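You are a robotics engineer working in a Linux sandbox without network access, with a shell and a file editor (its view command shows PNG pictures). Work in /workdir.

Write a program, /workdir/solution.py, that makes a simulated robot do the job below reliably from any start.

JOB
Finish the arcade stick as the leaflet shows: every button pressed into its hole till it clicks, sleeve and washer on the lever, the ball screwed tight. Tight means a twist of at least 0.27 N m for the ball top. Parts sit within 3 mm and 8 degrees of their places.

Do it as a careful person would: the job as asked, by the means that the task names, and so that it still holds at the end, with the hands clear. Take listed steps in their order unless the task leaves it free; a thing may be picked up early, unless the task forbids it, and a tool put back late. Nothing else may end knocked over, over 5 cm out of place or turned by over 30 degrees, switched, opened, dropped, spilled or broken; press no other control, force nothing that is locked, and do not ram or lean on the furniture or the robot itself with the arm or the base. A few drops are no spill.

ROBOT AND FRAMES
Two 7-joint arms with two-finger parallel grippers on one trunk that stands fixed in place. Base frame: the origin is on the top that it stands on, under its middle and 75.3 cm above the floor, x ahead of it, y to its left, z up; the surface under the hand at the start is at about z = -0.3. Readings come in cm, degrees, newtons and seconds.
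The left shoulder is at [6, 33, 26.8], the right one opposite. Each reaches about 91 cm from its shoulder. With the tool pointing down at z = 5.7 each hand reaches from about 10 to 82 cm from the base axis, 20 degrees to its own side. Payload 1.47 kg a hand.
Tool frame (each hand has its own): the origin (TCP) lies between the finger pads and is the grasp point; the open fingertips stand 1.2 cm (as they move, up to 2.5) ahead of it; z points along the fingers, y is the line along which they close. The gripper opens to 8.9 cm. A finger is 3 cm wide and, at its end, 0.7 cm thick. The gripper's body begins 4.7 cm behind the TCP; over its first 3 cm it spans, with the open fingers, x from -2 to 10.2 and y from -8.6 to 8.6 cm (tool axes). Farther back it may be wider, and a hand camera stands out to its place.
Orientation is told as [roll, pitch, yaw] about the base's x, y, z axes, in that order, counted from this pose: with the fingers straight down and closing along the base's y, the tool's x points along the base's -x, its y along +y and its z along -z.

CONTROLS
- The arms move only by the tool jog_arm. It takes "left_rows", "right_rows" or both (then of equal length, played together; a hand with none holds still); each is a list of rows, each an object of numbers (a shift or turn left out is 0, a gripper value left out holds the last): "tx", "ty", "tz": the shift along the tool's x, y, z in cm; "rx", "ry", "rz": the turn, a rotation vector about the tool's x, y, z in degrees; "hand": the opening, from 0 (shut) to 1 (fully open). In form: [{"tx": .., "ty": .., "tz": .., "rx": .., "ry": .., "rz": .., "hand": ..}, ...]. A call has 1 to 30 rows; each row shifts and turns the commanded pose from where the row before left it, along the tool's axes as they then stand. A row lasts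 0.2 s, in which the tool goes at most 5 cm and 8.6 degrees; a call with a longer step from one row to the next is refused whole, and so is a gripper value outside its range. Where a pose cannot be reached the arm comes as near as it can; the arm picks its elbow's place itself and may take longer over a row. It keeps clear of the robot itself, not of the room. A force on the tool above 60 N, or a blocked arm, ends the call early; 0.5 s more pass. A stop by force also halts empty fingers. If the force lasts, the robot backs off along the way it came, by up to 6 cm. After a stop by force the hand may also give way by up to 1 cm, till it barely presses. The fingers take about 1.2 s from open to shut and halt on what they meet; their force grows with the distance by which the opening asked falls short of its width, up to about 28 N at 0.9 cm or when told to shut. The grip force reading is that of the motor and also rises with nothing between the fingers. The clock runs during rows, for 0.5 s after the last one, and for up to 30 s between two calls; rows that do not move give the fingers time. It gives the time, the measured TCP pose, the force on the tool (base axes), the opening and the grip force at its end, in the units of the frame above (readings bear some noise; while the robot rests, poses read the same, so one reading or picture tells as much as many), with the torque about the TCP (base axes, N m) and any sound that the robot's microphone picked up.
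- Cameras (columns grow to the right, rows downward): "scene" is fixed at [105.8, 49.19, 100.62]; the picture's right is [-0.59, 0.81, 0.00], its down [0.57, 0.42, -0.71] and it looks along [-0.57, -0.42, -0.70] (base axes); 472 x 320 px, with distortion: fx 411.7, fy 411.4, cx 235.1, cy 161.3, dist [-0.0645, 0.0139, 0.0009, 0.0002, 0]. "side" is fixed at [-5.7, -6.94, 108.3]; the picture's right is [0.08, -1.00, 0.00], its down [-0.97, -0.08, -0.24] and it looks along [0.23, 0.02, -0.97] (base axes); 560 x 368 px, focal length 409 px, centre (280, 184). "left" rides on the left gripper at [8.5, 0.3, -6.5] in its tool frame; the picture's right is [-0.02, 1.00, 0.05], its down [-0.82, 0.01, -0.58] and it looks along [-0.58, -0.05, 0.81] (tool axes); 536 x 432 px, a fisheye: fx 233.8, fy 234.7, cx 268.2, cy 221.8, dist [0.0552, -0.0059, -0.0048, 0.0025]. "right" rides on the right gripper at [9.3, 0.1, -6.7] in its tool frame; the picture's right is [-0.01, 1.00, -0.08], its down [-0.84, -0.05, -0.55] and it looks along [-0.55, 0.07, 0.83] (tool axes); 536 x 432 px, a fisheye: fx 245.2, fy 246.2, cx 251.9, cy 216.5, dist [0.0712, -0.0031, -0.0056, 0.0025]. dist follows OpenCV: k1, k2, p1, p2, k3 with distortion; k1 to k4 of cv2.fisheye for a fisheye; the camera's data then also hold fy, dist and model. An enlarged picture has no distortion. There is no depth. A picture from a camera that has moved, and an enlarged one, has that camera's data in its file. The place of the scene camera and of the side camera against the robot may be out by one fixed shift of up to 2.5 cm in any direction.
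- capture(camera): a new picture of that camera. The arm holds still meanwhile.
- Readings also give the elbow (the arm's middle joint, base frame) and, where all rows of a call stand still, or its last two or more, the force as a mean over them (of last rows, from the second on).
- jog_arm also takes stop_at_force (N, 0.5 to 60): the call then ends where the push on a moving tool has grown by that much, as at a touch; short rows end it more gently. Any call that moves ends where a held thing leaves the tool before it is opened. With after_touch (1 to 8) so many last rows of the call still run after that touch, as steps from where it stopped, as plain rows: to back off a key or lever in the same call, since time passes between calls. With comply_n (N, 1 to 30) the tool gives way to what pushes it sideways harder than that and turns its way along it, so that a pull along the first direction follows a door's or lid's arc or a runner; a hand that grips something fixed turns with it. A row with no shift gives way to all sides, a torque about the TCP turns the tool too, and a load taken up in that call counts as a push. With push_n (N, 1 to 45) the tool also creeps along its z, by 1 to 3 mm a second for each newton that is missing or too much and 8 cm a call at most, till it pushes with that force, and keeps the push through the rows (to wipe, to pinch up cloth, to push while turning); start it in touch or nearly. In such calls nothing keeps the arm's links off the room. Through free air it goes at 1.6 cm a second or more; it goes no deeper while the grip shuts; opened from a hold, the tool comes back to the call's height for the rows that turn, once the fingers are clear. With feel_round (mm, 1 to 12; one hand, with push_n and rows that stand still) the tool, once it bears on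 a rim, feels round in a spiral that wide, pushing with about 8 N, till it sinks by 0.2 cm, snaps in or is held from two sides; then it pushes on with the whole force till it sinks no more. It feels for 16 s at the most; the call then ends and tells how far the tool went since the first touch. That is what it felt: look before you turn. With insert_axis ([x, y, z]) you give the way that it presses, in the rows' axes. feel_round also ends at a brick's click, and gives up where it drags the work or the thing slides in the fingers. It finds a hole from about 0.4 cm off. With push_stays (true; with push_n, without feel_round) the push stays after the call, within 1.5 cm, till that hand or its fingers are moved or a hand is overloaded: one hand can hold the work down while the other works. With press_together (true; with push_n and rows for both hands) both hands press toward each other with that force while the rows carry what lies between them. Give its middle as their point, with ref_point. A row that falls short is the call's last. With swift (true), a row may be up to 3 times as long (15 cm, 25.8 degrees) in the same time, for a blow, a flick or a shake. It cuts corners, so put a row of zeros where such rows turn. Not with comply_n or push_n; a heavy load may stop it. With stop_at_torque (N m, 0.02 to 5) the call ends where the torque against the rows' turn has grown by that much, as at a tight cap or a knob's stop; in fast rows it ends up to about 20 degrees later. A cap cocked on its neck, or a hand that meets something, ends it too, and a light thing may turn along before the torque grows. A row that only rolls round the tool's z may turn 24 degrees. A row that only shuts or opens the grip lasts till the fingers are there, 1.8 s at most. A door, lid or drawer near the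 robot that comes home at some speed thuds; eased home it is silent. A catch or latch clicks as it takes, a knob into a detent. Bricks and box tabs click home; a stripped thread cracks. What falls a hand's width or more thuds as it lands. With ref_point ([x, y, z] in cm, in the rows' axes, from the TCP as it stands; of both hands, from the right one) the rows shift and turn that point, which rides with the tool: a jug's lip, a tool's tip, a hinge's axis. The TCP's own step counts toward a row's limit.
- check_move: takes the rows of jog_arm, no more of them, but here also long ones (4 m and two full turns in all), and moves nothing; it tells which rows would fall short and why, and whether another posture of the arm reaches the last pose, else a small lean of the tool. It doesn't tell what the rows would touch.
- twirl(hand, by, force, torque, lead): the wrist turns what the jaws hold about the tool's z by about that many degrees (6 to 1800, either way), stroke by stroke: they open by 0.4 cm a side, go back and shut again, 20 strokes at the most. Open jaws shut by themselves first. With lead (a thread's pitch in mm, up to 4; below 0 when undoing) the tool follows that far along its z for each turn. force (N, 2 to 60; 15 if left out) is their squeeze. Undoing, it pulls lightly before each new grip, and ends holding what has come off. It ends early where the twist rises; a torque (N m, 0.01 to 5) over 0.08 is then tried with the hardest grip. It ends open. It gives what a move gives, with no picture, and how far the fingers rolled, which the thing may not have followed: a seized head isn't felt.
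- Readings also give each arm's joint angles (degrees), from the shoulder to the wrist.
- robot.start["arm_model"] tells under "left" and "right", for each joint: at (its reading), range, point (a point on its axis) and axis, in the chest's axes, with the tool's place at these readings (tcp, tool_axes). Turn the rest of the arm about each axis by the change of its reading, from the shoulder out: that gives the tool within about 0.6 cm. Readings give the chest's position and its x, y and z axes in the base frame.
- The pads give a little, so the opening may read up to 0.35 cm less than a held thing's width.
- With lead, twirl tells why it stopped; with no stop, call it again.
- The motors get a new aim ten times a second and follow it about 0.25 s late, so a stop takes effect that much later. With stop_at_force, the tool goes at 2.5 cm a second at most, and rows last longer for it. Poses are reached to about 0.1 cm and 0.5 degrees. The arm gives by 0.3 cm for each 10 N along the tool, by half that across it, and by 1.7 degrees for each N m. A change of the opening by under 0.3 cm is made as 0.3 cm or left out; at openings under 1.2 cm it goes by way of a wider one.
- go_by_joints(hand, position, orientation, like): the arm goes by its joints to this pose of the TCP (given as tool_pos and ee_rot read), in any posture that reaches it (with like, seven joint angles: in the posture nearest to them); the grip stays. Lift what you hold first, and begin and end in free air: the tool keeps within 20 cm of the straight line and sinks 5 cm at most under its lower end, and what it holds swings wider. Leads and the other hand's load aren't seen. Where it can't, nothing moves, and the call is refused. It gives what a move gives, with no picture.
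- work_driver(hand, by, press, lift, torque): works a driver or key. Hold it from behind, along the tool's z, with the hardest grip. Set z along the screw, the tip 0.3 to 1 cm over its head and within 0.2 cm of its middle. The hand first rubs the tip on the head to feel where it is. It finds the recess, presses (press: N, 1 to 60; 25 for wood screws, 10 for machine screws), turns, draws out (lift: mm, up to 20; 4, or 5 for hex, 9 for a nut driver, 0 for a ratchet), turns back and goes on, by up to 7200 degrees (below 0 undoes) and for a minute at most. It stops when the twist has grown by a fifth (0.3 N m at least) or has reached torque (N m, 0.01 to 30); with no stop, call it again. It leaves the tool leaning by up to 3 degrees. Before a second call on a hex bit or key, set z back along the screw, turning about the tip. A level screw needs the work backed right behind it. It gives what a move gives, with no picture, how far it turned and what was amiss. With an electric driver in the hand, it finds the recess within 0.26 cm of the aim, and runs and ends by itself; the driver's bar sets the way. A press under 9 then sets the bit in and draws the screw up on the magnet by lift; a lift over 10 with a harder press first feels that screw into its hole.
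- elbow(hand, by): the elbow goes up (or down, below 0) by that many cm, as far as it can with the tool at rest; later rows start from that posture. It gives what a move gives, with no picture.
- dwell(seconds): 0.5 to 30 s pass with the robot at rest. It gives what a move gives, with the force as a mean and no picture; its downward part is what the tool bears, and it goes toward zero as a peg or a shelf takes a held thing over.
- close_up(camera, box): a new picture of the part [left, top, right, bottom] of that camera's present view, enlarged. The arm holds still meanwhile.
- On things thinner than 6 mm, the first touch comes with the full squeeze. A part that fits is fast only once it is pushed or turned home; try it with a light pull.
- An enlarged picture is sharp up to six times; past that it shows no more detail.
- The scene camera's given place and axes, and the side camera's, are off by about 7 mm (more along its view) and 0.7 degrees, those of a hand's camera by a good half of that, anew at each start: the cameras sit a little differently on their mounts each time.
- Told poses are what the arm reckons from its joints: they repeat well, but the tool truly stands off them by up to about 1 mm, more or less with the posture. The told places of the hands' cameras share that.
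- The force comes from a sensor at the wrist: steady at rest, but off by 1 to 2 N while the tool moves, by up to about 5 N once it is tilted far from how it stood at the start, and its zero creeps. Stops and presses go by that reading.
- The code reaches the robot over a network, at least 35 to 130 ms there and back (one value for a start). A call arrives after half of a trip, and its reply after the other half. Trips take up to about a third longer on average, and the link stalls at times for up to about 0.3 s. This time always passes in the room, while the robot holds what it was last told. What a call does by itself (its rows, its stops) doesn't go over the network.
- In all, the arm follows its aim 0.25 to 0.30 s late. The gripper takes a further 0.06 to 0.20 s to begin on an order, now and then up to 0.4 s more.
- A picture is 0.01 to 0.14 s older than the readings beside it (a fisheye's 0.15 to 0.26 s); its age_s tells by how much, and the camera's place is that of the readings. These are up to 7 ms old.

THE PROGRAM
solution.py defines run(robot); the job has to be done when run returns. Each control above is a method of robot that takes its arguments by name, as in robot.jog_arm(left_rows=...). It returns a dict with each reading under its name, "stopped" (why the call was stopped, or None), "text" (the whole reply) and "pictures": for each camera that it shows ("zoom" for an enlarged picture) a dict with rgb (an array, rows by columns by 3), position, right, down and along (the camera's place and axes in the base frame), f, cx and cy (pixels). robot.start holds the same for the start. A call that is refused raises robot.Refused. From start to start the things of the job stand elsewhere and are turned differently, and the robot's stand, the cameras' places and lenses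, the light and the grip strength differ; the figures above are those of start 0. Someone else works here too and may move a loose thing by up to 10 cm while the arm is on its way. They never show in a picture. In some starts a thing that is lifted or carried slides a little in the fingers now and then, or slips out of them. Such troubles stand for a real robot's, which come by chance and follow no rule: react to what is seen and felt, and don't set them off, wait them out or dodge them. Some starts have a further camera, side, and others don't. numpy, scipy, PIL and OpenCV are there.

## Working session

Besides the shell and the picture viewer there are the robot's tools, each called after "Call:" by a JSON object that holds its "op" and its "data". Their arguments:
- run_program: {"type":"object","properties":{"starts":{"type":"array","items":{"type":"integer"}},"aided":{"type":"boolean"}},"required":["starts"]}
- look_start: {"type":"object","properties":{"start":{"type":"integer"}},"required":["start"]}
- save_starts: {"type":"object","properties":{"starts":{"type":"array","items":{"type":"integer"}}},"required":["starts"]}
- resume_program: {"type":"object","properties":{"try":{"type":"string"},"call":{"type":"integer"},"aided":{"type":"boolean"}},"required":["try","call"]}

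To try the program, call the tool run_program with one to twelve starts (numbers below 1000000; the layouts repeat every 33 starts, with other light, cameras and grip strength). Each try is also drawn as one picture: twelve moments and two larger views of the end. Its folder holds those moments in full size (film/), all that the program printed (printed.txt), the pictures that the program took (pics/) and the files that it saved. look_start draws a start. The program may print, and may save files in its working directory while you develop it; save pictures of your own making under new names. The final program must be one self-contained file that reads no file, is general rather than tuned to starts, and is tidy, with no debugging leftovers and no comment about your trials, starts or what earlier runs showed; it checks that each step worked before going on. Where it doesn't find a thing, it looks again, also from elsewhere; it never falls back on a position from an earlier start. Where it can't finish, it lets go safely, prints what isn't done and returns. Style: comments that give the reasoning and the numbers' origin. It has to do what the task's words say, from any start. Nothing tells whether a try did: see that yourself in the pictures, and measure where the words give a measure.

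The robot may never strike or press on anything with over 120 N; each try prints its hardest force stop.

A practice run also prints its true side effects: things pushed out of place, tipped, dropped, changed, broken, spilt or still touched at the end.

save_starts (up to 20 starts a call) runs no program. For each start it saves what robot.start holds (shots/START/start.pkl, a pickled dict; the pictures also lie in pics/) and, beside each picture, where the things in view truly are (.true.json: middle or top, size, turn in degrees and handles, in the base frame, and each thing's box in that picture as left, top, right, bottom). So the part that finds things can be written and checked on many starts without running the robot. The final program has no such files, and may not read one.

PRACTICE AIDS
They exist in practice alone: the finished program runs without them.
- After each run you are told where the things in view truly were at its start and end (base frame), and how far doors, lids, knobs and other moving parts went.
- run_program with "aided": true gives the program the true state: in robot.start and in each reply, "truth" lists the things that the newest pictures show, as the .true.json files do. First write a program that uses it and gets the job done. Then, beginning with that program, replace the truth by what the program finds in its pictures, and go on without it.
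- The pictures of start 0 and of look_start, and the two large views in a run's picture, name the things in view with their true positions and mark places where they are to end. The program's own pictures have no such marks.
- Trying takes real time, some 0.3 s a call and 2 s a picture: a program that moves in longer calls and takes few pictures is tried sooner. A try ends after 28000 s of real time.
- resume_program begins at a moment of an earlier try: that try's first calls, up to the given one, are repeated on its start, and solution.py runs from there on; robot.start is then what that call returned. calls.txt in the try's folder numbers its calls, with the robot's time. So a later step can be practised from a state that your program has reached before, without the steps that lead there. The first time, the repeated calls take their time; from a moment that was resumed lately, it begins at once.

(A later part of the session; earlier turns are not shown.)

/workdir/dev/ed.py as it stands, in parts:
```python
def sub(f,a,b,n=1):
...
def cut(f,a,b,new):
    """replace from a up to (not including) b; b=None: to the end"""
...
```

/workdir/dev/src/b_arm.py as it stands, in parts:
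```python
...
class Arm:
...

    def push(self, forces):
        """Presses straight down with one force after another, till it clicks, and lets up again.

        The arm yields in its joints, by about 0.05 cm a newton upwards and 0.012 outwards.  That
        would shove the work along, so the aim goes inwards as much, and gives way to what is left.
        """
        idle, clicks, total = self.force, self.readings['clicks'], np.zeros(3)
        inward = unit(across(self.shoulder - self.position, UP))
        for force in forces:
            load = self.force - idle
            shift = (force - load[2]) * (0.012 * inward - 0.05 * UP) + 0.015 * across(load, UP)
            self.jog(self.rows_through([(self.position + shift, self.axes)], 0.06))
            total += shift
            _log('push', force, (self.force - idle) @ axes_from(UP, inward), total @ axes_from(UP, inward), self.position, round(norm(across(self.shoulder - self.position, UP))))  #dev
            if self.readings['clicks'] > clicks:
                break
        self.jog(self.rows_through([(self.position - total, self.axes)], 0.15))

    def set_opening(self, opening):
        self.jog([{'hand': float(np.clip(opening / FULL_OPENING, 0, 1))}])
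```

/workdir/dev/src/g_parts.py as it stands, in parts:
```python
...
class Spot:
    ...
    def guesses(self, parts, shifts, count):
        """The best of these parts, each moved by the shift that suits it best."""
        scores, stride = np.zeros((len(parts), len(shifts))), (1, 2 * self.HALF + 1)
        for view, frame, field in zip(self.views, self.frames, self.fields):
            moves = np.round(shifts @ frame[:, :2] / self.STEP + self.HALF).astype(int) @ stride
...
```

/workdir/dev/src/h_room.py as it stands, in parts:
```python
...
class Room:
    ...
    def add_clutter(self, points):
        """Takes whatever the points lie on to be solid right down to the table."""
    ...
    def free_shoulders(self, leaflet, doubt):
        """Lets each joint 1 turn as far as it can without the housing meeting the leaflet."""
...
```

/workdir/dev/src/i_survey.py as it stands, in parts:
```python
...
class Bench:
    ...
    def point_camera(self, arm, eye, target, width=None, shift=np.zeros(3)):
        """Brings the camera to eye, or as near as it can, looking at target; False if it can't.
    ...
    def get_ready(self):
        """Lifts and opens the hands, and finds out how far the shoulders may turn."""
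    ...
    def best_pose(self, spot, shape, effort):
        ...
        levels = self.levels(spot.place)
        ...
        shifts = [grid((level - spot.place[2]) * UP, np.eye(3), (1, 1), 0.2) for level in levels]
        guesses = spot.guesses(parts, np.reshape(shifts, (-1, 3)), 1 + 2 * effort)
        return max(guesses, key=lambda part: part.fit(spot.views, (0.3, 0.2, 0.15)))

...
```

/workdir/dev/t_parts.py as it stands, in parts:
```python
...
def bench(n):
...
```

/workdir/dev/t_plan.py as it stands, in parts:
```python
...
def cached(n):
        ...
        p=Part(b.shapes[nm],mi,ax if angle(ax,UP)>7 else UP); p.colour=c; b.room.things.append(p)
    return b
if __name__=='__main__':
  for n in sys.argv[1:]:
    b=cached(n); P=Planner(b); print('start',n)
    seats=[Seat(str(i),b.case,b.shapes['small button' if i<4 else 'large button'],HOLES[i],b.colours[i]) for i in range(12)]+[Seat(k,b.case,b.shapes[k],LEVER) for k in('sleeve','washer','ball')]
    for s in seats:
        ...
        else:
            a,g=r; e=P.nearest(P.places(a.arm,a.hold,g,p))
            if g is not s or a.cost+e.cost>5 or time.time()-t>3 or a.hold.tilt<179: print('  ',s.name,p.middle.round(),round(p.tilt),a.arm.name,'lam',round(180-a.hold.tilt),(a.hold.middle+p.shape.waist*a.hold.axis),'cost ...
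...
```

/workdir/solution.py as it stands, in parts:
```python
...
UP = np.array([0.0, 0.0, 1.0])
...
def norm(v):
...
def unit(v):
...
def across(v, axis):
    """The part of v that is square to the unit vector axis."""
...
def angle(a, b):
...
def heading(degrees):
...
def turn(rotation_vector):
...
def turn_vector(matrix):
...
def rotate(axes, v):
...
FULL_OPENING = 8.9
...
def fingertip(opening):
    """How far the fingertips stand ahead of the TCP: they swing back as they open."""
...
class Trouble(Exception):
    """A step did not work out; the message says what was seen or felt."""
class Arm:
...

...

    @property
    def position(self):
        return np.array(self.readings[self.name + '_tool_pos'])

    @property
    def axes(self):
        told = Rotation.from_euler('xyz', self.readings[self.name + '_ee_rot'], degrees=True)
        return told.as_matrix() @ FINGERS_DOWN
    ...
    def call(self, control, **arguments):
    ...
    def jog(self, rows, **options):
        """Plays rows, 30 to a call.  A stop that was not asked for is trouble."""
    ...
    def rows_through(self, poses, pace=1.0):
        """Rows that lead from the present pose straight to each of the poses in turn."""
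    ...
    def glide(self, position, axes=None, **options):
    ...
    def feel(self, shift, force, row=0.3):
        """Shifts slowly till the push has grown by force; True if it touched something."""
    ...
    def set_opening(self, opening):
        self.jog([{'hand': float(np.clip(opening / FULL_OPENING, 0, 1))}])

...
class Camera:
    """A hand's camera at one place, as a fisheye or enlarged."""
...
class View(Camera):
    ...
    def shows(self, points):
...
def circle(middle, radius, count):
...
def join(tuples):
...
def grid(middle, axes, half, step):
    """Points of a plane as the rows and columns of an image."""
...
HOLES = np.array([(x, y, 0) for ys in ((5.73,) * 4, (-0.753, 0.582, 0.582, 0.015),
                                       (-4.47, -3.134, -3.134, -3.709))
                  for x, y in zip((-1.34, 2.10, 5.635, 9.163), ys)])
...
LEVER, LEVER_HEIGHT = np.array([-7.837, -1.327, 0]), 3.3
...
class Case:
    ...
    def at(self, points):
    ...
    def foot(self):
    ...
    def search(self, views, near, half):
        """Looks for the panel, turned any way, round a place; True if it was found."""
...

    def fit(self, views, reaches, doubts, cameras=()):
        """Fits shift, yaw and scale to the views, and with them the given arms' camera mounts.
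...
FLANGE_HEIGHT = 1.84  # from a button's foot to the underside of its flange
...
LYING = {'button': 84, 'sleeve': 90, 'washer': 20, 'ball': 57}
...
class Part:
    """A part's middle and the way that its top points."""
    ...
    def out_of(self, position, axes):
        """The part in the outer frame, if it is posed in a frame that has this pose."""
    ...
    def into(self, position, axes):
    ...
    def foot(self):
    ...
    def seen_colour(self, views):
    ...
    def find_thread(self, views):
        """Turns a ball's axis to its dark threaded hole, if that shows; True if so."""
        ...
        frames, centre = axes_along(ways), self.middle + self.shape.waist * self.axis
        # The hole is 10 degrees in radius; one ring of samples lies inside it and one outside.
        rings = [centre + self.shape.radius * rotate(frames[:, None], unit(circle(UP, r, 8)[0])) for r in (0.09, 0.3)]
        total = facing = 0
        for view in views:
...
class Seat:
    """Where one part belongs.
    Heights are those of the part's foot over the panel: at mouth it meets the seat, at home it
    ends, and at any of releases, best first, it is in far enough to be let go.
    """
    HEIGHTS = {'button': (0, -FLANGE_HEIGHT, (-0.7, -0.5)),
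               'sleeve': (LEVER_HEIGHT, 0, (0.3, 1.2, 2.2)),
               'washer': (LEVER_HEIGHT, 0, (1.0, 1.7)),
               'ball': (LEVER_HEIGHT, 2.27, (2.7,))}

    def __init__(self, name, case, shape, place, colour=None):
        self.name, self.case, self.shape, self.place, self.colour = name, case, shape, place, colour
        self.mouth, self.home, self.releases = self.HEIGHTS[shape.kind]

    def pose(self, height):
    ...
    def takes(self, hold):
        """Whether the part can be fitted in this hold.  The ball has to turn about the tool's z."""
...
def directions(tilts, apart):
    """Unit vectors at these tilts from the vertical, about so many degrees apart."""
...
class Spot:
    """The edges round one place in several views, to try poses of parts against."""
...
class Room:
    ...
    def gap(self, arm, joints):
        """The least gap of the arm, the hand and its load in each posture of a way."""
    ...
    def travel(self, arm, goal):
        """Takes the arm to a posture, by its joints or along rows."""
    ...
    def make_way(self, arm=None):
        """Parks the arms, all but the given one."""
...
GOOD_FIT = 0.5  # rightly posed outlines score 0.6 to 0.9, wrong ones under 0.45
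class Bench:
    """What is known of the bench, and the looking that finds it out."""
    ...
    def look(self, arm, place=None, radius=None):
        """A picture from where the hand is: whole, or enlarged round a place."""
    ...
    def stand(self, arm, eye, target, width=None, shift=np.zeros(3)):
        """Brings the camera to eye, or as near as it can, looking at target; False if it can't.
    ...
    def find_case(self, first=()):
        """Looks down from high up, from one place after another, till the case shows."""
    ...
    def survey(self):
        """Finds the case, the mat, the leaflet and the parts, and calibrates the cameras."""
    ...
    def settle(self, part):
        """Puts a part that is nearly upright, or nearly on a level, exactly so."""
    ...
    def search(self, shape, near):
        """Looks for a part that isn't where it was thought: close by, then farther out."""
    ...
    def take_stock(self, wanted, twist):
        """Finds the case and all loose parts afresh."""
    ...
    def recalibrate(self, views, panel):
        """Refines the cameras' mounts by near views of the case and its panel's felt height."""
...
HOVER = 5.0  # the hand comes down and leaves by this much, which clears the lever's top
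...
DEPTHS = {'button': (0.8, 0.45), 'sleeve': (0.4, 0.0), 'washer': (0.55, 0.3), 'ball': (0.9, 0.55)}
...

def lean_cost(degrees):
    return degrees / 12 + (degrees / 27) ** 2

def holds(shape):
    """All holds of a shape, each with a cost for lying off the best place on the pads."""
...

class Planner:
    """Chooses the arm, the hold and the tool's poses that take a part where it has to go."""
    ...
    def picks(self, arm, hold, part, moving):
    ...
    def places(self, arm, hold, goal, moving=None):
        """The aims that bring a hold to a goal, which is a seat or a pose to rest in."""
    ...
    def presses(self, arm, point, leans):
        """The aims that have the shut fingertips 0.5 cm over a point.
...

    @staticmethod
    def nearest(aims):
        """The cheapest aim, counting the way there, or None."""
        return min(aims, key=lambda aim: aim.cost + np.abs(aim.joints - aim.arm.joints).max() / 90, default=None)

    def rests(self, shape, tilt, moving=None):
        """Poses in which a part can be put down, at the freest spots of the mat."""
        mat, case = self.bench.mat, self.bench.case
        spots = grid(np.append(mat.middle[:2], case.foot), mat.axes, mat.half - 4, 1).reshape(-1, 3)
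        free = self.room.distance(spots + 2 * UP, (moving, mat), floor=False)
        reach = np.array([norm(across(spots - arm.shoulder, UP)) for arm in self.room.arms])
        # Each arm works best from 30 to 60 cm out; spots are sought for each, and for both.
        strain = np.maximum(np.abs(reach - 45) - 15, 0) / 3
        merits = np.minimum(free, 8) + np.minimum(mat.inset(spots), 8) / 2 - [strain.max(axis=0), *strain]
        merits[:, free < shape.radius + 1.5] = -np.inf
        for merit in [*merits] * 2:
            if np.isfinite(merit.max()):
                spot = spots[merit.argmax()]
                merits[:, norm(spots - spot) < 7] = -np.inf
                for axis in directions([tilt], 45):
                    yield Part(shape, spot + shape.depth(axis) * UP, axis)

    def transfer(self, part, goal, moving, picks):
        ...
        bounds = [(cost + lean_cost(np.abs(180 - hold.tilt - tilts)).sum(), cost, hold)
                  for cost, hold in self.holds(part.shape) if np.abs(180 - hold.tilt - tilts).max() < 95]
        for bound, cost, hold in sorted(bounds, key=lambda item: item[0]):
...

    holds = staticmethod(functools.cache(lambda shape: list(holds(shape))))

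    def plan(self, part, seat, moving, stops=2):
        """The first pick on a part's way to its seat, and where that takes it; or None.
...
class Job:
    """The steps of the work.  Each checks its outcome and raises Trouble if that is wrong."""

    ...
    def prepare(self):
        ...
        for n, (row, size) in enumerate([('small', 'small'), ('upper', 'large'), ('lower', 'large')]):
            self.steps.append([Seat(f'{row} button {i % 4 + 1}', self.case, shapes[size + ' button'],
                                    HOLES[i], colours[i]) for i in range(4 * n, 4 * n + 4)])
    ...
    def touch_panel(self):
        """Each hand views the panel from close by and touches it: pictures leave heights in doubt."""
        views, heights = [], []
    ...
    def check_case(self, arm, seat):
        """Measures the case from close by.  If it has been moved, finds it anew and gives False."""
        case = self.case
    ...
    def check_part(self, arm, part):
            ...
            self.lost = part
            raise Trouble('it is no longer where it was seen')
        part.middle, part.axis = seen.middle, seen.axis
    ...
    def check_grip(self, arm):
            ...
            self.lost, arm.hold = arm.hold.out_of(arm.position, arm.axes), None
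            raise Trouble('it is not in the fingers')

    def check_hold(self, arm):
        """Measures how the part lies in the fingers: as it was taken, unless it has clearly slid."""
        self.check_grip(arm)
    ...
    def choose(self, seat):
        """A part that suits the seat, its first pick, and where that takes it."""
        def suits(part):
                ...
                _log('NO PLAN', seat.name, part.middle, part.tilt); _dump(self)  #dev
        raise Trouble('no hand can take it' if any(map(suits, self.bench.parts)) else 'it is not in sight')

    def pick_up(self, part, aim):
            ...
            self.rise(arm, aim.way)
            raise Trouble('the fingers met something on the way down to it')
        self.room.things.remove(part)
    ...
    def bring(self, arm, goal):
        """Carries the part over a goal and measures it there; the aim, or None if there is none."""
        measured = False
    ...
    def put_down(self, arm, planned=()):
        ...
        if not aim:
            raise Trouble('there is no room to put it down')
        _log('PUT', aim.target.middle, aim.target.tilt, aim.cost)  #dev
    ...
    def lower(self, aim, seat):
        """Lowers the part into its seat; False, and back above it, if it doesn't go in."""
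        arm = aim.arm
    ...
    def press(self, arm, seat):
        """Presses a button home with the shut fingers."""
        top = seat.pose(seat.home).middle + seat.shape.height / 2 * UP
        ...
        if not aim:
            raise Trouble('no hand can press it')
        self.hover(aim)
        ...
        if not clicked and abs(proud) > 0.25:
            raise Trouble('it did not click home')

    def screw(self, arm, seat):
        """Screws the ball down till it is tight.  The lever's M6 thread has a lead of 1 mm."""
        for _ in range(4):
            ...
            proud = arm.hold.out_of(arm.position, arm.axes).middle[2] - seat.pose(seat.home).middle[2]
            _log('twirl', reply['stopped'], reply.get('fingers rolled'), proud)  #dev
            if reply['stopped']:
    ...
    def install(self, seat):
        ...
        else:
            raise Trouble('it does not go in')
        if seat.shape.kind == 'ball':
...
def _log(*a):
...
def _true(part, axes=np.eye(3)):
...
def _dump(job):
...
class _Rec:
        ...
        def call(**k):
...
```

```bash
cd /workdir/dev; export OMP_NUM_THREADS=1; cat > src/k_job.py <<'E'
# ------------------------------------------------------------------------------------ the job

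NEAR_FIT = (0.4, 0.25, 0.15, 0.1)  # the reaches of a fit to a picture from close by
BARE_SPOT = np.array([-4.6, 3.0, 0])  # on the panel, between the lever and the holes
PRESSES = (16, 26, 35, 43, 49, 53)  # push fits take up to 42 N; the robot stops itself at 60
TIGHT = 0.36  # N m: a third over the 0.27 that is asked for, as the sensor is a little off


class Job:
    """The steps of the work.  Each checks its outcome and raises Trouble if that is wrong."""

    def __init__(self, robot):
        self.bench = Bench(robot)
        self.arms, self.room, self.case = self.bench.arms, self.bench.room, self.bench.case
        self.planner = Planner(self.bench)
        self.steps = []   # the leaflet's steps, each a list of seats
        self.done = []    # the seats whose parts are in and fast
        self.lost = None  # a part that has gone astray, as it was last seen
        self.holds_taken = collections.Counter()  # for each seat

    def prepare(self):
        self.bench.get_ready()
        for twist in (0, 45, 90):  # a further tour is turned, to see the bench from elsewhere
            try:
                self.bench.survey(twist)
                self.touch_panel()
                break
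            except Trouble as trouble:  #dev
                _log('TROUBLE', trouble)  #dev
                if twist == 90:  #dev
                    raise  #dev
            except Trouble:
                if twist == 90:
                    raise
        shapes, colours = self.bench.shapes, self.bench.colours
        for n, row in enumerate(('small', 'upper', 'lower')):
            shape = shapes['large button' if n else 'small button']
            self.steps.append([Seat(f'{row} button {i % 4 + 1}', self.case, shape, HOLES[i], colours[i])
                               for i in range(4 * n, 4 * n + 4)])
        for name in ('sleeve', 'washer', 'ball'):
            self.steps.append([Seat(name, self.case, shapes[name], LEVER)])
        _dump(self)  #dev

    def touch_panel(self):
        """Each hand views the panel from close by and touches it: pictures leave heights in doubt."""
        views, heights = [], []
        for arm in reversed(self.arms):
            aims = self.planner.presses(arm, self.case.at(BARE_SPOT), [0])
            if not aims:
                continue
            first = nearest(aims)
            second = max(aims, key=lambda aim: angle(aim.axes[:, 0], first.axes[:, 0]) - 30 * aim.cost)
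            for aim in (first, second):
                self.hover(aim)
                views.append(self.view_case(arm))
                if copy.copy(self.case).refit(views[-1:]) < GOOD_FIT:
                    raise Trouble('the case is no longer where it was seen')
            if arm.feel(second.position - 1.3 * UP - arm.position, 4):
                heights.append(arm.position[2] - fingertip(0))
            self.rise(arm)
        _log('touched', np.array(heights) - self.case.middle[2])  #dev
        if heights and abs(np.mean(heights) - self.case.middle[2]) < 0.7:
            self.bench.recalibrate(views, np.mean(heights))

    def hover(self, aim):
        self.room.make_way(aim.arm)
        if not aim.arm.hold:
            aim.arm.set_opening(aim.opening)
        if not is_over(aim, 0.3, 2):
            self.room.travel(aim.arm, aim.joints)

    @staticmethod
    def rise(arm, way=UP):
        arm.glide(arm.position + HOVER * way, pace=0.3, within=1)

    def reach_down(self, aim):
        """Brings the open fingers down round a part."""
        arm = aim.arm
        arm.set_opening(aim.opening)
        arm.glide(aim.position + (HOVER - 1.5) * aim.way, aim.axes)
        if arm.feel(aim.position - arm.position, 5) and norm(aim.position - arm.position) > 0.3:
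            tips = [(0, side * (aim.opening / 2 + 0.3), fingertip(aim.opening)) for side in (1, -1)]
            self.room.add_clutter(arm.position + tips @ arm.axes.T)  # so the next try differs
            self.rise(arm, aim.way)
            raise Trouble('the fingers met something on the way down to it')

    # -------------------------------------------------------------------------------- looking

    def view_case(self, arm):
        """A picture of the panel between the fingers and the camera."""
        place = 0.6 * arm.position + 0.4 * Camera(arm).eye
        return self.bench.look(arm, np.append(place[:2], self.case.middle[2]), 9)

    def check_case(self, arm):
        """Measures the case from close by.  If it has been moved, finds it anew and gives False."""
        before = self.case.middle, self.case.axes
        score = self.case.refit([self.view_case(arm)])
        _log('case', score, self.case.middle - before[0])  #dev
        if score < GOOD_FIT:
            self.case.middle, self.case.axes = before
            self.bench.find_case([self.case.middle[:2]])
        return score >= GOOD_FIT

    def check_part(self, arm, part):
        """Measures a loose part from close by."""
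        def fit(guess):
            return guess.fit([view], NEAR_FIT, (0.5, 0.5, 0.02, 10, 10))

        view, shape, seen = self.bench.look(arm, part.middle, 3.2), part.shape, copy.copy(part)
        if fit(seen) < 0.75 or part.tilt > 0:  # it may have rolled a little, or toppled
            axes = [part.axis] if shape.kind == 'ball' else np.vstack([
                turn(np.arange(-30, 31, 10)[:, None] * UP) @ part.axis,
                directions([0, LYING[shape.kind], 180], 10)])
            base = part.middle - shape.depth(part.axis) * UP
            poses = [Part(shape, base + shape.depth(axis) * UP, axis) for axis in axes]
            guesses = Spot([view], part.middle).guesses(poses, grid(0, np.eye(3), (1.4, 1.4), 0.2), 3)
            guess = max(guesses, key=fit)
            if guess.score > seen.score + 0.03:
                seen = guess
        _log('hover', seen.score, seen.middle - part.middle, 'hue', round(float(angle(seen.seen_colour([view]), part.colour))), _true(seen))  #dev
        # Shadow changes a hue by a few degrees; orange and yellow, the nearest, are 20 apart.
        if seen.score < GOOD_FIT or angle(seen.seen_colour([view]), part.colour) > 17:
            self.room.things.remove(part)
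            self.lost = part
            raise Trouble('it is no longer where it was seen')
        part.middle, part.axis = seen.middle, seen.axis
        if shape.kind == 'ball':
            part.find_thread([view])
        self.bench.settle(part)

    def check_grip(self, arm):
        # The fingers were told to shut 1 cm farther than the part lets them.
        if arm.opening < 2 * arm.hold.shape.radius - 0.65:
            self.lost, arm.hold = arm.load, None
            raise Trouble('it is not in the fingers')

    def check_hold(self, arm):
        """Measures how the part lies in the fingers: as it was taken, unless it has clearly slid."""
        self.check_grip(arm)
        part, shape = arm.load, arm.hold.shape
        view = self.bench.look(arm, part.middle, 3.2)
        leans = [0] if shape.kind == 'ball' else range(-80, 81, 8)
        poses = [part.turned_to(axis) for axis in turn(np.outer(leans, arm.axes[:, 1])) @ part.axis]
        guesses = Spot([view], part.middle).guesses(poses, grid(0, arm.axes[:, ::2], (1.2, 1.2), 0.15), 3)
        slid = max(guesses, key=lambda guess: guess.fit([view], NEAR_FIT, (0.5, 0.05, 0.5, 2, 15), arm.axes))
        part.fit([view], NEAR_FIT, (0.2, 0.05, 0.015, 0.2, 0.2), arm.axes)
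        _log('hold', part.score, part.into(arm.position, arm.axes).middle - arm.hold.middle, 'slid', slid.score, (slid.middle - part.middle) @ arm.axes, angle(slid.axis, part.axis), _true(part, arm.axes))  #dev
        # One picture leaves the distance in doubt, and the freer fit gains up to 0.12 by that.
        slight = angle(slid.axis, part.axis) < 4 and norm(slid.middle - part.middle) < 0.3
        if slid.score > part.score + (0.15 if slight else 0.08):
            part = slid
            _log('SLID', _true(part, arm.axes))  #dev
        if part.score > 0.4:  # else it hardly shows between the fingers
            arm.hold = part.into(arm.position, arm.axes)

    def check_thread(self, arm):
        """Holds the ball out to the other hand's camera, and spins it till its thread shows."""
        other = self.arms[arm is self.arms[0]]
        eye = self.case.middle + (0, 8 * arm.side, 28)
        if not (self.bench.stand(arm, eye, eye + (0, 30 * other.side, -10)) and self.bench.point_camera(
                other, arm.position + 22 * arm.axes[:, 2] + 15 * UP, arm.load.middle)):
            return
        for last in sorted((-135, -45, 45, 135), reverse=bool(arm.joints[6] > 0)):
            joints = np.append(arm.joints[:6], last)
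            if self.room.gap(arm, joints[None])[0] > 1:
                self.room.travel(arm, joints)
                ball = arm.load
                view = self.bench.look(other, ball.middle, 3.2)
                if ball.fit([view], NEAR_FIT) > GOOD_FIT and ball.find_thread([view]):
                    _log('SHOWN', ball.score, angle(ball.axis, arm.load.axis), _true(ball))  #dev
                    if angle(ball.axis, arm.load.axis) > 7:  # more than the picture is off
                        arm.hold = arm.hold.turned_to(ball.axis @ arm.axes)
                    return
                _log('SHOWN not', ball.score, _true(ball))  #dev

    def check_seated(self, arm, seat, proud):
        """Measures the part in its seat, where it may stand up to so much over its final height."""
        home = seat.pose(seat.home)
        view = self.bench.look(arm, home.middle, 3.2)
        part = max((seat.pose(seat.home + rise) for rise in np.arange(0, proud, 0.3)), key=lambda part: part.fit(
            [view], NEAR_FIT, (0.1, 0.1, 0.3, 5, 5), floor=self.case.middle[2] - 0.1))
        off = part.middle - home.middle
        _log('seated', part.score, off, part.tilt, _true(home))  #dev
        if part.score < 0.45 or norm(off[:2]) > 0.35 or off[2] > proud or part.tilt > 8:
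            self.lost = home
            raise Trouble('it is not in its place')

    # -------------------------------------------------------------------------------- carrying

    def choose(self, seat):
        """A part that suits the seat, its first pick, and where that takes it."""
        def suits(part):
            if part.shape is not seat.shape or seat.colour is None:
                return part.shape is seat.shape
            # Print and plastic differ in hue, so a part has the nearest of the leaflet's colours.
            colours = np.array([other.colour for step in self.steps for other in step if other.shape is seat.shape])
            return angle(colours[angle(part.colour, colours).argmin()], seat.colour) < 8

        for twist in (0, self.room.random.uniform(20, 70)):
            if twist:
                self.bench.take_stock(twist)
            # One that lies needs more room at the seat, so it goes before the seats fill up.
            for part in sorted(filter(suits, self.bench.parts), key=lambda part: -part.tilt):
                plan = self.planner.plan(part, seat, part)
                if plan:
                    return part, *plan
                _log('NO PLAN', seat.name, part.middle, part.tilt); _dump(self)  #dev
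        raise Trouble('no hand can take it' if any(map(suits, self.bench.parts)) else 'it is not in sight')

    def pick_up(self, part, aim):
        """Takes the part; False if, seen from close by, it needs another plan."""
        arm, shape = aim.arm, part.shape
        _log('PICK', shape.name, arm.name, part.middle, part.tilt, 'lam', 180 - aim.hold.tilt, 'cost', aim.cost)  #dev
        for _ in range(3):
            self.hover(aim)
            self.check_part(arm, part)
            aim = nearest(self.planner.picks(arm, aim.hold, part, part))
            if not aim or is_over(aim):
                break
        if not (aim and is_over(aim)):
            _log('REPLAN'); _dump(self)  #dev
            return False
        self.reach_down(aim)
        self.room.things.remove(part)
        arm.set_opening(2 * shape.radius - 1)
        arm.hold = hold = part.into(arm.position, arm.axes)
        # Shutting centres the part between the pads and squares it to them.
        hold.middle[1] = 0
        if shape.kind != 'ball':
            hold.axis = unit(hold.axis * (1, 0, 1)) * np.sign(hold.axis @ aim.hold.axis)
        _log('gripped', arm.opening - 2 * shape.radius, arm.force)  #dev
        self.rise(arm, aim.way)
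        self.check_grip(arm)
        if shape.kind == 'washer':  # its peg stays behind
            self.room.add_clutter(part.foot[None])
        return True

    def bring(self, arm, goal):
        """Carries the part over a goal and measures it there; the aim, or None if there is none."""
        measured = False
        for _ in range(5):
            aim = nearest(self.planner.places(arm, arm.hold, goal))
            if not aim or (measured and is_over(aim)):
                return aim
            self.hover(aim)
            self.check_hold(arm)
            measured = isinstance(goal, Part) or self.check_case(arm)
        raise Trouble('the hand does not get it over its goal')

    def put_down(self, arm, planned=None):
        """Sets the held part down on the mat: upright, else on its side, else as it can."""
        shape = arm.hold.shape
        rests = [planned] * isinstance(planned, Part) + self.planner.rests(shape, 0)
        rests = sorted(rests + self.planner.rests(shape, LYING[shape.kind]), key=lambda rest: rest.tilt > 0)
        rests += self.planner.rests(shape, 180 - arm.hold.tilt)
        aim = next(filter(None, (self.bring(arm, rest) for rest in rests)), None)
        if not aim:
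            raise Trouble('there is no room to put it down')
        _log('PUT', aim.target.middle, aim.target.tilt, aim.cost)  #dev
        arm.glide(aim.position + (HOVER - 1.5) * aim.way, aim.axes)
        if not arm.feel(aim.position + 0.4 * aim.way - arm.position, 5):
            arm.feel(-0.5 * aim.way, 3, row=0.06)
        _log('down', arm.position - aim.position, arm.force)  #dev
        part, arm.hold = arm.load, None
        self.bench.settle(part)
        self.room.things.append(part)
        arm.set_opening(aim.opening)
        self.rise(arm, aim.way)
        self.check_part(arm, part)

    # -------------------------------------------------------------------------------- fitting

    def lower(self, aim, seat):
        """Lowers the part into its seat; False, and back above it, if it doesn't go in."""
        arm = aim.arm
        depth = seat.pose(seat.mouth).middle[2] - aim.target.middle[2]
        arm.glide(aim.position + (depth + 1.2) * UP, aim.axes, pace=0.4)
        arm.feel(aim.position + (depth + 0.3) * UP - arm.position, 4)
        # A firmer push lets the chamfers of a button and of the ball centre them.
        force = 5 if seat.shape.two_way else 10
        for radius in (0, 0.2, 0.35, 0.2):
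            if radius:  # it stands on a rim: rub it round in a spiral, pressed by the arm's spring
                spiral = np.linspace(0, radius, 29)[:, None] * heading(np.arange(29) * 50.0)
                poses = [(arm.position + step - 0.2 * UP, arm.axes) for step in (*spiral, 0)]
                arm.jog(arm.rows_through(poses))
            arm.feel(aim.position - arm.position, force, row=0.15)
            _log('lowered', radius, depth, arm.position - aim.position, arm.force)  #dev
            self.check_grip(arm)
            short = arm.position[2] - aim.position[2]
            if short < 0.2:
                return True
            if short > depth + 0.5:
                break
        arm.glide(aim.position + HOVER * UP, pace=0.3, within=1)
        return False

    def insert(self, seat):
        """Fetches the seat's part and puts it in, in as many holds as that takes."""
        while self.holds_taken[seat] < 12:
            self.holds_taken[seat] += 1
            part, pick, goal = self.choose(seat)
            arm = pick.arm
            if not self.pick_up(part, pick):
                continue
            # The ball's outline doesn't tell where its thread is, once it has rolled.
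            if seat.shape.kind == 'ball' and self.holds_taken[seat] > 1:
                self.check_thread(arm)
            tries = itertools.takewhile(bool, (self.bring(arm, seat) for _ in range(3)))
            if any(self.lower(aim, seat) for aim in tries):
                if seat.shape.kind == 'ball':  # start the thread while the ball is held straight
                    arm.call('twirl', hand=arm.name, by=540, torque=TIGHT, lead=1.0)
                arm.hold = None
                arm.set_opening(2 * seat.shape.radius + 0.5)
                self.rise(arm)
                self.check_seated(arm, seat, seat.play)
                return self.case.filled.append(seat)
            self.put_down(arm, goal)
        raise Trouble('it does not go in')

    def press(self, seat):
        """Presses a button home with the shut fingers."""
        top = seat.pose(seat.home).middle + seat.shape.height / 2 * UP
        aim = nearest([aim for arm in self.arms for aim in self.planner.presses(arm, top, (0, 10, -10, 20, -20))])
        if not aim:
            raise Trouble('no hand can press it')
        arm = aim.arm
        self.hover(aim)
        clicks = arm.readings['clicks']
        arm.glide(aim.position + 0.7 * UP, aim.axes, pace=0.4)
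        if not arm.feel(aim.position - 1.7 * UP - arm.position, 8, row=0.2):
            self.rise(arm)
            self.case.filled.remove(seat)
            raise Trouble('it is not in its hole')
        clicked = arm.push(PRESSES, clicks)
        # One that makes no click under the whole force, yet lies level with the rest, was home.
        sunk = arm.position[2] < aim.position[2] - 0.3
        _log('press', clicked, arm.position[2] - aim.position[2] + 0.5, angle(arm.axes[:, 2], -UP))  #dev
        self.rise(arm)
        if not (clicked or sunk):
            self.check_case(arm)
            raise Trouble('it did not click home')

    def screw(self, seat):
        """Screws the ball down till it is tight.  The lever's M6 thread has a lead of 1 mm."""
        hold = min(holds(seat.shape), key=lambda item: item[0] - item[1].tilt)[1]
        for _ in range(2):  # the second time from the case as it was measured
            aim = nearest([aim for arm in self.arms for aim in self.planner.places(arm, hold, seat)])
            if not aim:
                raise Trouble('no hand can turn it')
            self.hover(aim)
            self.check_case(aim.arm)
        arm = aim.arm
        self.reach_down(aim._replace(position=aim.position - 0.15 * UP))
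        for _ in range(4):  # the thread has four to five turns
            stop = arm.call('twirl', hand=arm.name, by=720, torque=TIGHT, lead=1.0)['stopped']
            _log('twirl', stop, arm.readings.get('fingers rolled'), arm.position[2] - aim.position[2])  #dev
            if stop:
                break
        arm.set_opening(aim.opening)
        self.rise(arm)
        if 'torque' not in (stop or ''):
            raise Trouble('it did not get tight')
        self.check_seated(arm, seat, 0.3)

    def finish(self, seat):
        if seat not in self.case.filled:
            self.insert(seat)
        if seat.shape.kind == 'button':
            self.press(seat)
        if seat.shape.kind == 'ball':
            self.screw(seat)
        self.done.append(seat)
        _log('DONE', seat.name, self.arms[0].readings['time_s'])  #dev

    # -------------------------------------------------------------------------------- the whole

    def empty_hands(self):
        """After trouble: lifts the hands clear, and puts down what they still hold."""
        for arm in self.arms:
            if arm.hold:
                arm.call('dwell', seconds=1.0)  # time for the fingers to shut if the part is gone
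                with contextlib.suppress(Trouble):
                    self.check_grip(arm)
            if self.room.gap(arm, arm.joints[None])[0] < 0:
                self.rise(arm)
            if arm.hold:
                self.put_down(arm)

    def find_lost(self, seat):
        """Looks for a part that went astray on its way to the seat: there first, then around."""
        lost, place = self.lost, seat.pose(seat.home).middle
        arm = min(self.arms, key=lambda arm: norm(arm.position - place))
        if seat in self.case.filled and lost.shape is seat.shape:
            self.case.filled.remove(seat)
        try:
            if lost.shape is not seat.shape or norm(across(lost.middle - place, UP)) > 1:
                raise Trouble('it was not over its seat')
            arm.set_opening(2 * seat.shape.radius + 1.2)
            self.check_seated(arm, seat, seat.play)
            self.case.filled.append(seat)
        except Trouble:
            self.bench.search(lost)
        finally:
            self.lost = None

    def work(self):
        """Takes the steps in their order.  A seat that gives trouble is tried up to six times."""
        for seat in itertools.chain(*self.steps):
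            for tries_left in range(5, -1, -1):
                try:
                    self.empty_hands()
                    if self.lost:
                        self.find_lost(seat)
                    self.finish(seat)
                    break
                except Trouble as trouble:
                    _log('TROUBLE', seat.name, trouble); _dump(self)  #dev
                    if not tries_left:
                        raise Trouble(f'{seat.name}: {trouble}') from trouble

    def run(self):
        try:
            self.prepare()
            self.work()
            print('The arcade stick is finished.')
        except (Trouble, self.bench.robot.Refused) as trouble:
            left = [seat.name for step in self.steps for seat in step if seat not in self.done]
            print(f"Stopped at {trouble}.  Not done: {', '.join(left) or 'all of it'}.")
        for ending in (self.empty_hands, self.room.make_way):
            with contextlib.suppress(Trouble):
                ending()


def run(robot):
    Job(robot).run()
E
cat > p4.py <<'E'
from ed import *
sub('b','''    def push(self, forces):
        """Presses straight down with one force after another, till it clicks, and lets up again.
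''','''    def push(self, forces, clicks):
        """Presses straight down ever harder, till more than so many clicks were heard; True if so.
''')
sub('b','''idle, clicks, total = self.force, self.readings['clicks'], np.zeros(3)''','idle, total = self.force, np.zeros(3)')
sub('b','''self.axes)], 0.15))

''','''self.axes)], 0.15))
        return self.readings['clicks'] > clicks

''')
sub('b','''        self.jog([{'hand': float(np.clip(opening / FULL_OPENING, 0, 1))}])''','''        if abs(opening - self.opening) > 0.3:  # smaller changes aren't made as asked
            self.jog([{'hand': float(np.clip(opening / FULL_OPENING, 0, 1))}])''')
sub('b','''    @property
    def parked(self):''','''    @property
    def load(self):
        """The part in the fingers, posed in the base frame."""
        return self.hold.out_of(self.position, self.axes)

    @property
    def parked(self):''')
sub('e','''    def fit(self, views, reaches, doubts, cameras=()):''','''    def refit(self, views):
        """Follows the case where it has slid a little."""
        return self.fit(views, (0.7, 0.4, 0.25, 0.15, 0.1), (0.5, 0.5, 0.02, 2, 1e-6))

    def fit(self, views, reaches, doubts, cameras=()):''')
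sub('g','''    @property
    def tilt(self):''','''    def turned_to(self, axis):
        """The part with another axis, turned about its waist."""
        middle = self.middle + self.shape.waist * (self.axis - axis)
        return Part(self.shape, middle, axis, self.colour)

    @property
    def tilt(self):''')
cut('g',"        # The hole is 10 degrees in radius","        total = facing",'''        # The hole is 0.2 of the flat's height in radius; one ring of samples lies in it, one round it.
        flat = norm(centre - self.foot)
        rings = [centre + flat * rotate(frames[:, None], circle(UP, r, 8)[0]) for r in (0.1, 0.33)]
''')
sub('g','''    ends, and at any of releases, best first, it is in far enough to be let go.
    """
    HEIGHTS = {'button': (0, -FLANGE_HEIGHT, (-0.7, -0.5)),
               'sleeve': (LEVER_HEIGHT, 0, (0.3, 1.2, 2.2)),
               'washer': (LEVER_HEIGHT, 0, (1.0, 1.7)),
               'ball': (LEVER_HEIGHT, 2.27, (2.7,))}''','''    ends, and at any of releases, best first, it is in far enough to be let go.  It then drops to
    within play of home.
    """
    HEIGHTS = {'button': (0, -FLANGE_HEIGHT, (-0.7, -0.5), 1.4),
               'sleeve': (LEVER_HEIGHT, 0, (0.3, 1.2, 2.2), 0.35),
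               'washer': (LEVER_HEIGHT, 0, (1.0, 1.7), 0.35),
               'ball': (LEVER_HEIGHT, 2.27, (2.7,), 0.7)}''')
sub('g','self.mouth, self.home, self.releases = ','self.mouth, self.home, self.releases, self.play = ')
cut('j','''    @staticmethod
    def nearest(aims):''','    def rests','')
sub('j','''def lean_cost(degrees):''','''def nearest(aims):
    """The cheapest aim, counting the way there, or None."""
    def cost(aim):
        way = 0 if is_over(aim) else 0.5 + np.abs(aim.joints - aim.arm.joints).max() / 90
        return aim.cost + way + norm(aim.position - aim.arm.position) / 20

    return min(aims, key=cost, default=None)


def is_over(aim, shift=2.5, twist=25):
    """Whether the hand hovers so near to an aim that it can glide straight down to it."""
    return (norm(aim.position + HOVER * aim.way - aim.arm.position) < shift
            and norm(turn_vector(aim.arm.axes.T @ aim.axes)) < twist)


def lean_cost(degrees):''')
cut('j','def holds(shape):','class Planner','''@functools.cache
def holds(shape):
    """All holds of a shape, each with a cost for lying off the best place on the pads."""
    found = []
    for lean in np.arange(-180, 180, 7.5):
        axis = turn([0, lean, 0]) @ -UP
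        for (rank, depth), aside in itertools.product(enumerate(DEPTHS[shape.kind]), (0, 0.7, -0.7)):
            waist = np.array([aside, 0, fingertip(2 * shape.radius) - depth])
            if depth > 0 or abs(axis[2]) > 0.6:  # level with the tips, half of it must reach inside
                found.append((rank + 2 * abs(aside), Part(shape, waist - shape.waist * axis, axis)))
    return found


''')
sub('j','''    holds = staticmethod(functools.cache(lambda shape: list(holds(shape))))

''','')
sub('j','self.holds(part.shape)','holds(part.shape)')
sub('j','''        for merit in [*merits] * 2:''','''        found = []
        for merit in [*merits] * 2:''')
sub('j','''                for axis in directions([tilt], 45):
                    yield Part(shape, spot + shape.depth(axis) * UP, axis)
''','''                found += [Part(shape, spot + shape.depth(axis) * UP, axis)
                          for axis in directions([tilt], 45)]
        return found
''')
sub('t_plan.py','P.nearest(','nearest(')
E
python3 p4.py; python3 build.py; python3 -m pyflakes ../solution.py 2>&1 | head; ls /tmp/bench*; python3 t_plan.py 38 57
```

```text
2225 lines
python3.13: No module named pyflakes
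/tmp/bench33.pkl
/tmp/bench38.pkl
/tmp/bench41.pkl
/tmp/bench55.pkl
/tmp/bench57.pkl
/tmp/bench61.pkl
start 38
   0 [58. 29.  2.] 0 right lam 30 [0.7 0.  2. ] cost 10.1 5.3 lean 30 -> seat 1.1s
   1 NONE [55.46 43.16  2.2 ] 0 2.0s
   2 [ 81. -17.   1.] 0 right lam 30 [0. 0. 2.] cost 6.4 7.2 lean 30 -> seat 1.5s
   3 [ 49. -21.   1.] 142 right lam 142 [-0.7  0.   2. ] cost 5.4 11.5 lean 1 -> (array([55., -5.,  2.]), 84) 9.1s
   4 [62. -8.  2.] 0 right lam 8 [0.   0.   1.65] cost 0.7 3.1 lean 8 -> seat 0.6s
   5 [ 51. -15.   1.] 84 right lam 90 [0.   0.   1.65] cost 0.9 2.1 lean 6 -> (array([60., -7.,  2.]), 84) 9.0s
   6 NONE [73.35 24.19  2.24] 0 1.5s
   7 NONE [57.13 39.38  2.21] 0 1.7s
   8 [73. -8.  2.] 0 right lam 15 [0. 0. 2.] cost 1.6 2.7 lean 15 -> seat 0.6s
   9 [ 69. -19.   1.] 0 right lam 15 [0. 0. 2.] cost 3.7 4.2 lean 15 -> seat 3.3s
   10 NONE [70.52 40.77  2.27] 0 1.6s
   11 [46. 18.  2.] 0 right lam 30 [0.7  0.   1.65] cost 3.7 7.9 lean 30 -> seat 3.3s
   sleeve [50. 33.  2.] 0 right lam 23 [0.   0.   2.45] cost 5.3 2.9 lean 23 -> seat 0.8s
   washer [46. 34.  2.] 0 right lam 23 [0.   0.   2.12] cost 3.7 3.6 lean 23 -> seat 0.9s
   ball NONE [35.86 45.63  1.45] 0 2.1s
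start 57
   2 [ 58. -21.   1.] 0 left lam 15 [0. 0. 2.] cost 1.8 2.0 lean 15 -> seat 1.1s
   6 [67. 19.  1.] 0 left lam 8 [0.   0.   1.65] cost 0.7 1.6 lean 8 -> seat 0.5s
   10 [66. -6.  1.] 0 left lam 15 [0. 0. 2.] cost 1.6 1.9 lean 15 -> seat 1.1s
   sleeve NONE [33.33  0.12 -0.23] 95 6.8s
   ball [26. 34.  1.] 0 left lam 15 [0.   0.   1.53] cost 4.8 2.1 lean 15 -> (array([ 44., -14.,   2.]), 0) 3.3s
```

```bash
cd /workdir/dev; export OMP_NUM_THREADS=1; cat > p5.py <<'E'
from ed import *
sub('g','''        scores, stride = np.zeros((len(parts), len(shifts)))''','''        shifts = np.reshape(shifts, (-1, 3))
        scores, stride = np.zeros((len(parts), len(shifts)))''')
sub('i','np.reshape(shifts, (-1, 3)), 1 + 2 * effort)','shifts, 1 + 2 * effort)')
cut('k','''        arm.glide(aim.position + 0.7 * UP''','''    def screw''','''        arm.glide(aim.position + UP, aim.axes, pace=0.4)
        arm.feel(-2.7 * UP, 8, row=0.2)
        home = aim.position[2] - 0.5
        if arm.position[2] < home - 0.45:  # the panel lies 0.7 under a button's top
            self.rise(arm)
            self.case.filled.remove(seat)
            raise Trouble('it is not in its hole')
        clicked = arm.push(PRESSES, clicks)
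        # One that makes no click under the whole force, yet lies level with the rest, was home.
        level = arm.position[2] < home + 0.2
        _log('press', clicked, arm.position[2] - home, angle(arm.axes[:, 2], -UP), arm.force)  #dev
        self.rise(arm)
        if not (clicked or level):
            self.check_case(arm)
            raise Trouble('it did not click home')

''')
sub('t_plan.py',"    return b\n","    b.room.free_shoulders(b.leaflet,0)\n    return b\n")
E
python3 p5.py; python3 build.py; python3 t_plan.py 38 57
```

```text
2228 lines
sweep left 94.6 [-52.0, 120.0] -1.21 -80.0
sweep right 42.4 [-120.0, 120.0] 17.68 -46.0
start 38
   2 [ 81. -17.   1.] 0 right lam 23 [0. 0. 2.] cost 6.6 5.2 lean 23 -> seat 1.7s
   3 [ 49. -21.   1.] 142 left lam 142 [-0.7  0.   2. ] cost 4.8 11.4 lean 1 -> (array([55., -5.,  2.]), 84) 10.0s
   5 [ 51. -15.   1.] 84 left lam 60 [0. 0. 2.] cost 4.6 11.8 lean 24 -> (array([60., -7.,  2.]), 0) 4.4s
   8 [73. -8.  2.] 0 right lam 15 [0. 0. 2.] cost 1.6 2.7 lean 15 -> seat 0.6s
   9 [ 69. -19.   1.] 0 right lam 15 [0. 0. 2.] cost 3.4 4.2 lean 15 -> seat 3.6s
sweep left 55.5 [-8.0, 120.0] -0.4 -30.0
sweep right -75.3 [-120.0, 120.0] 4.05 -42.0
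start 57
   sleeve NONE [33.33  0.12 -0.23] 95 10.0s
```

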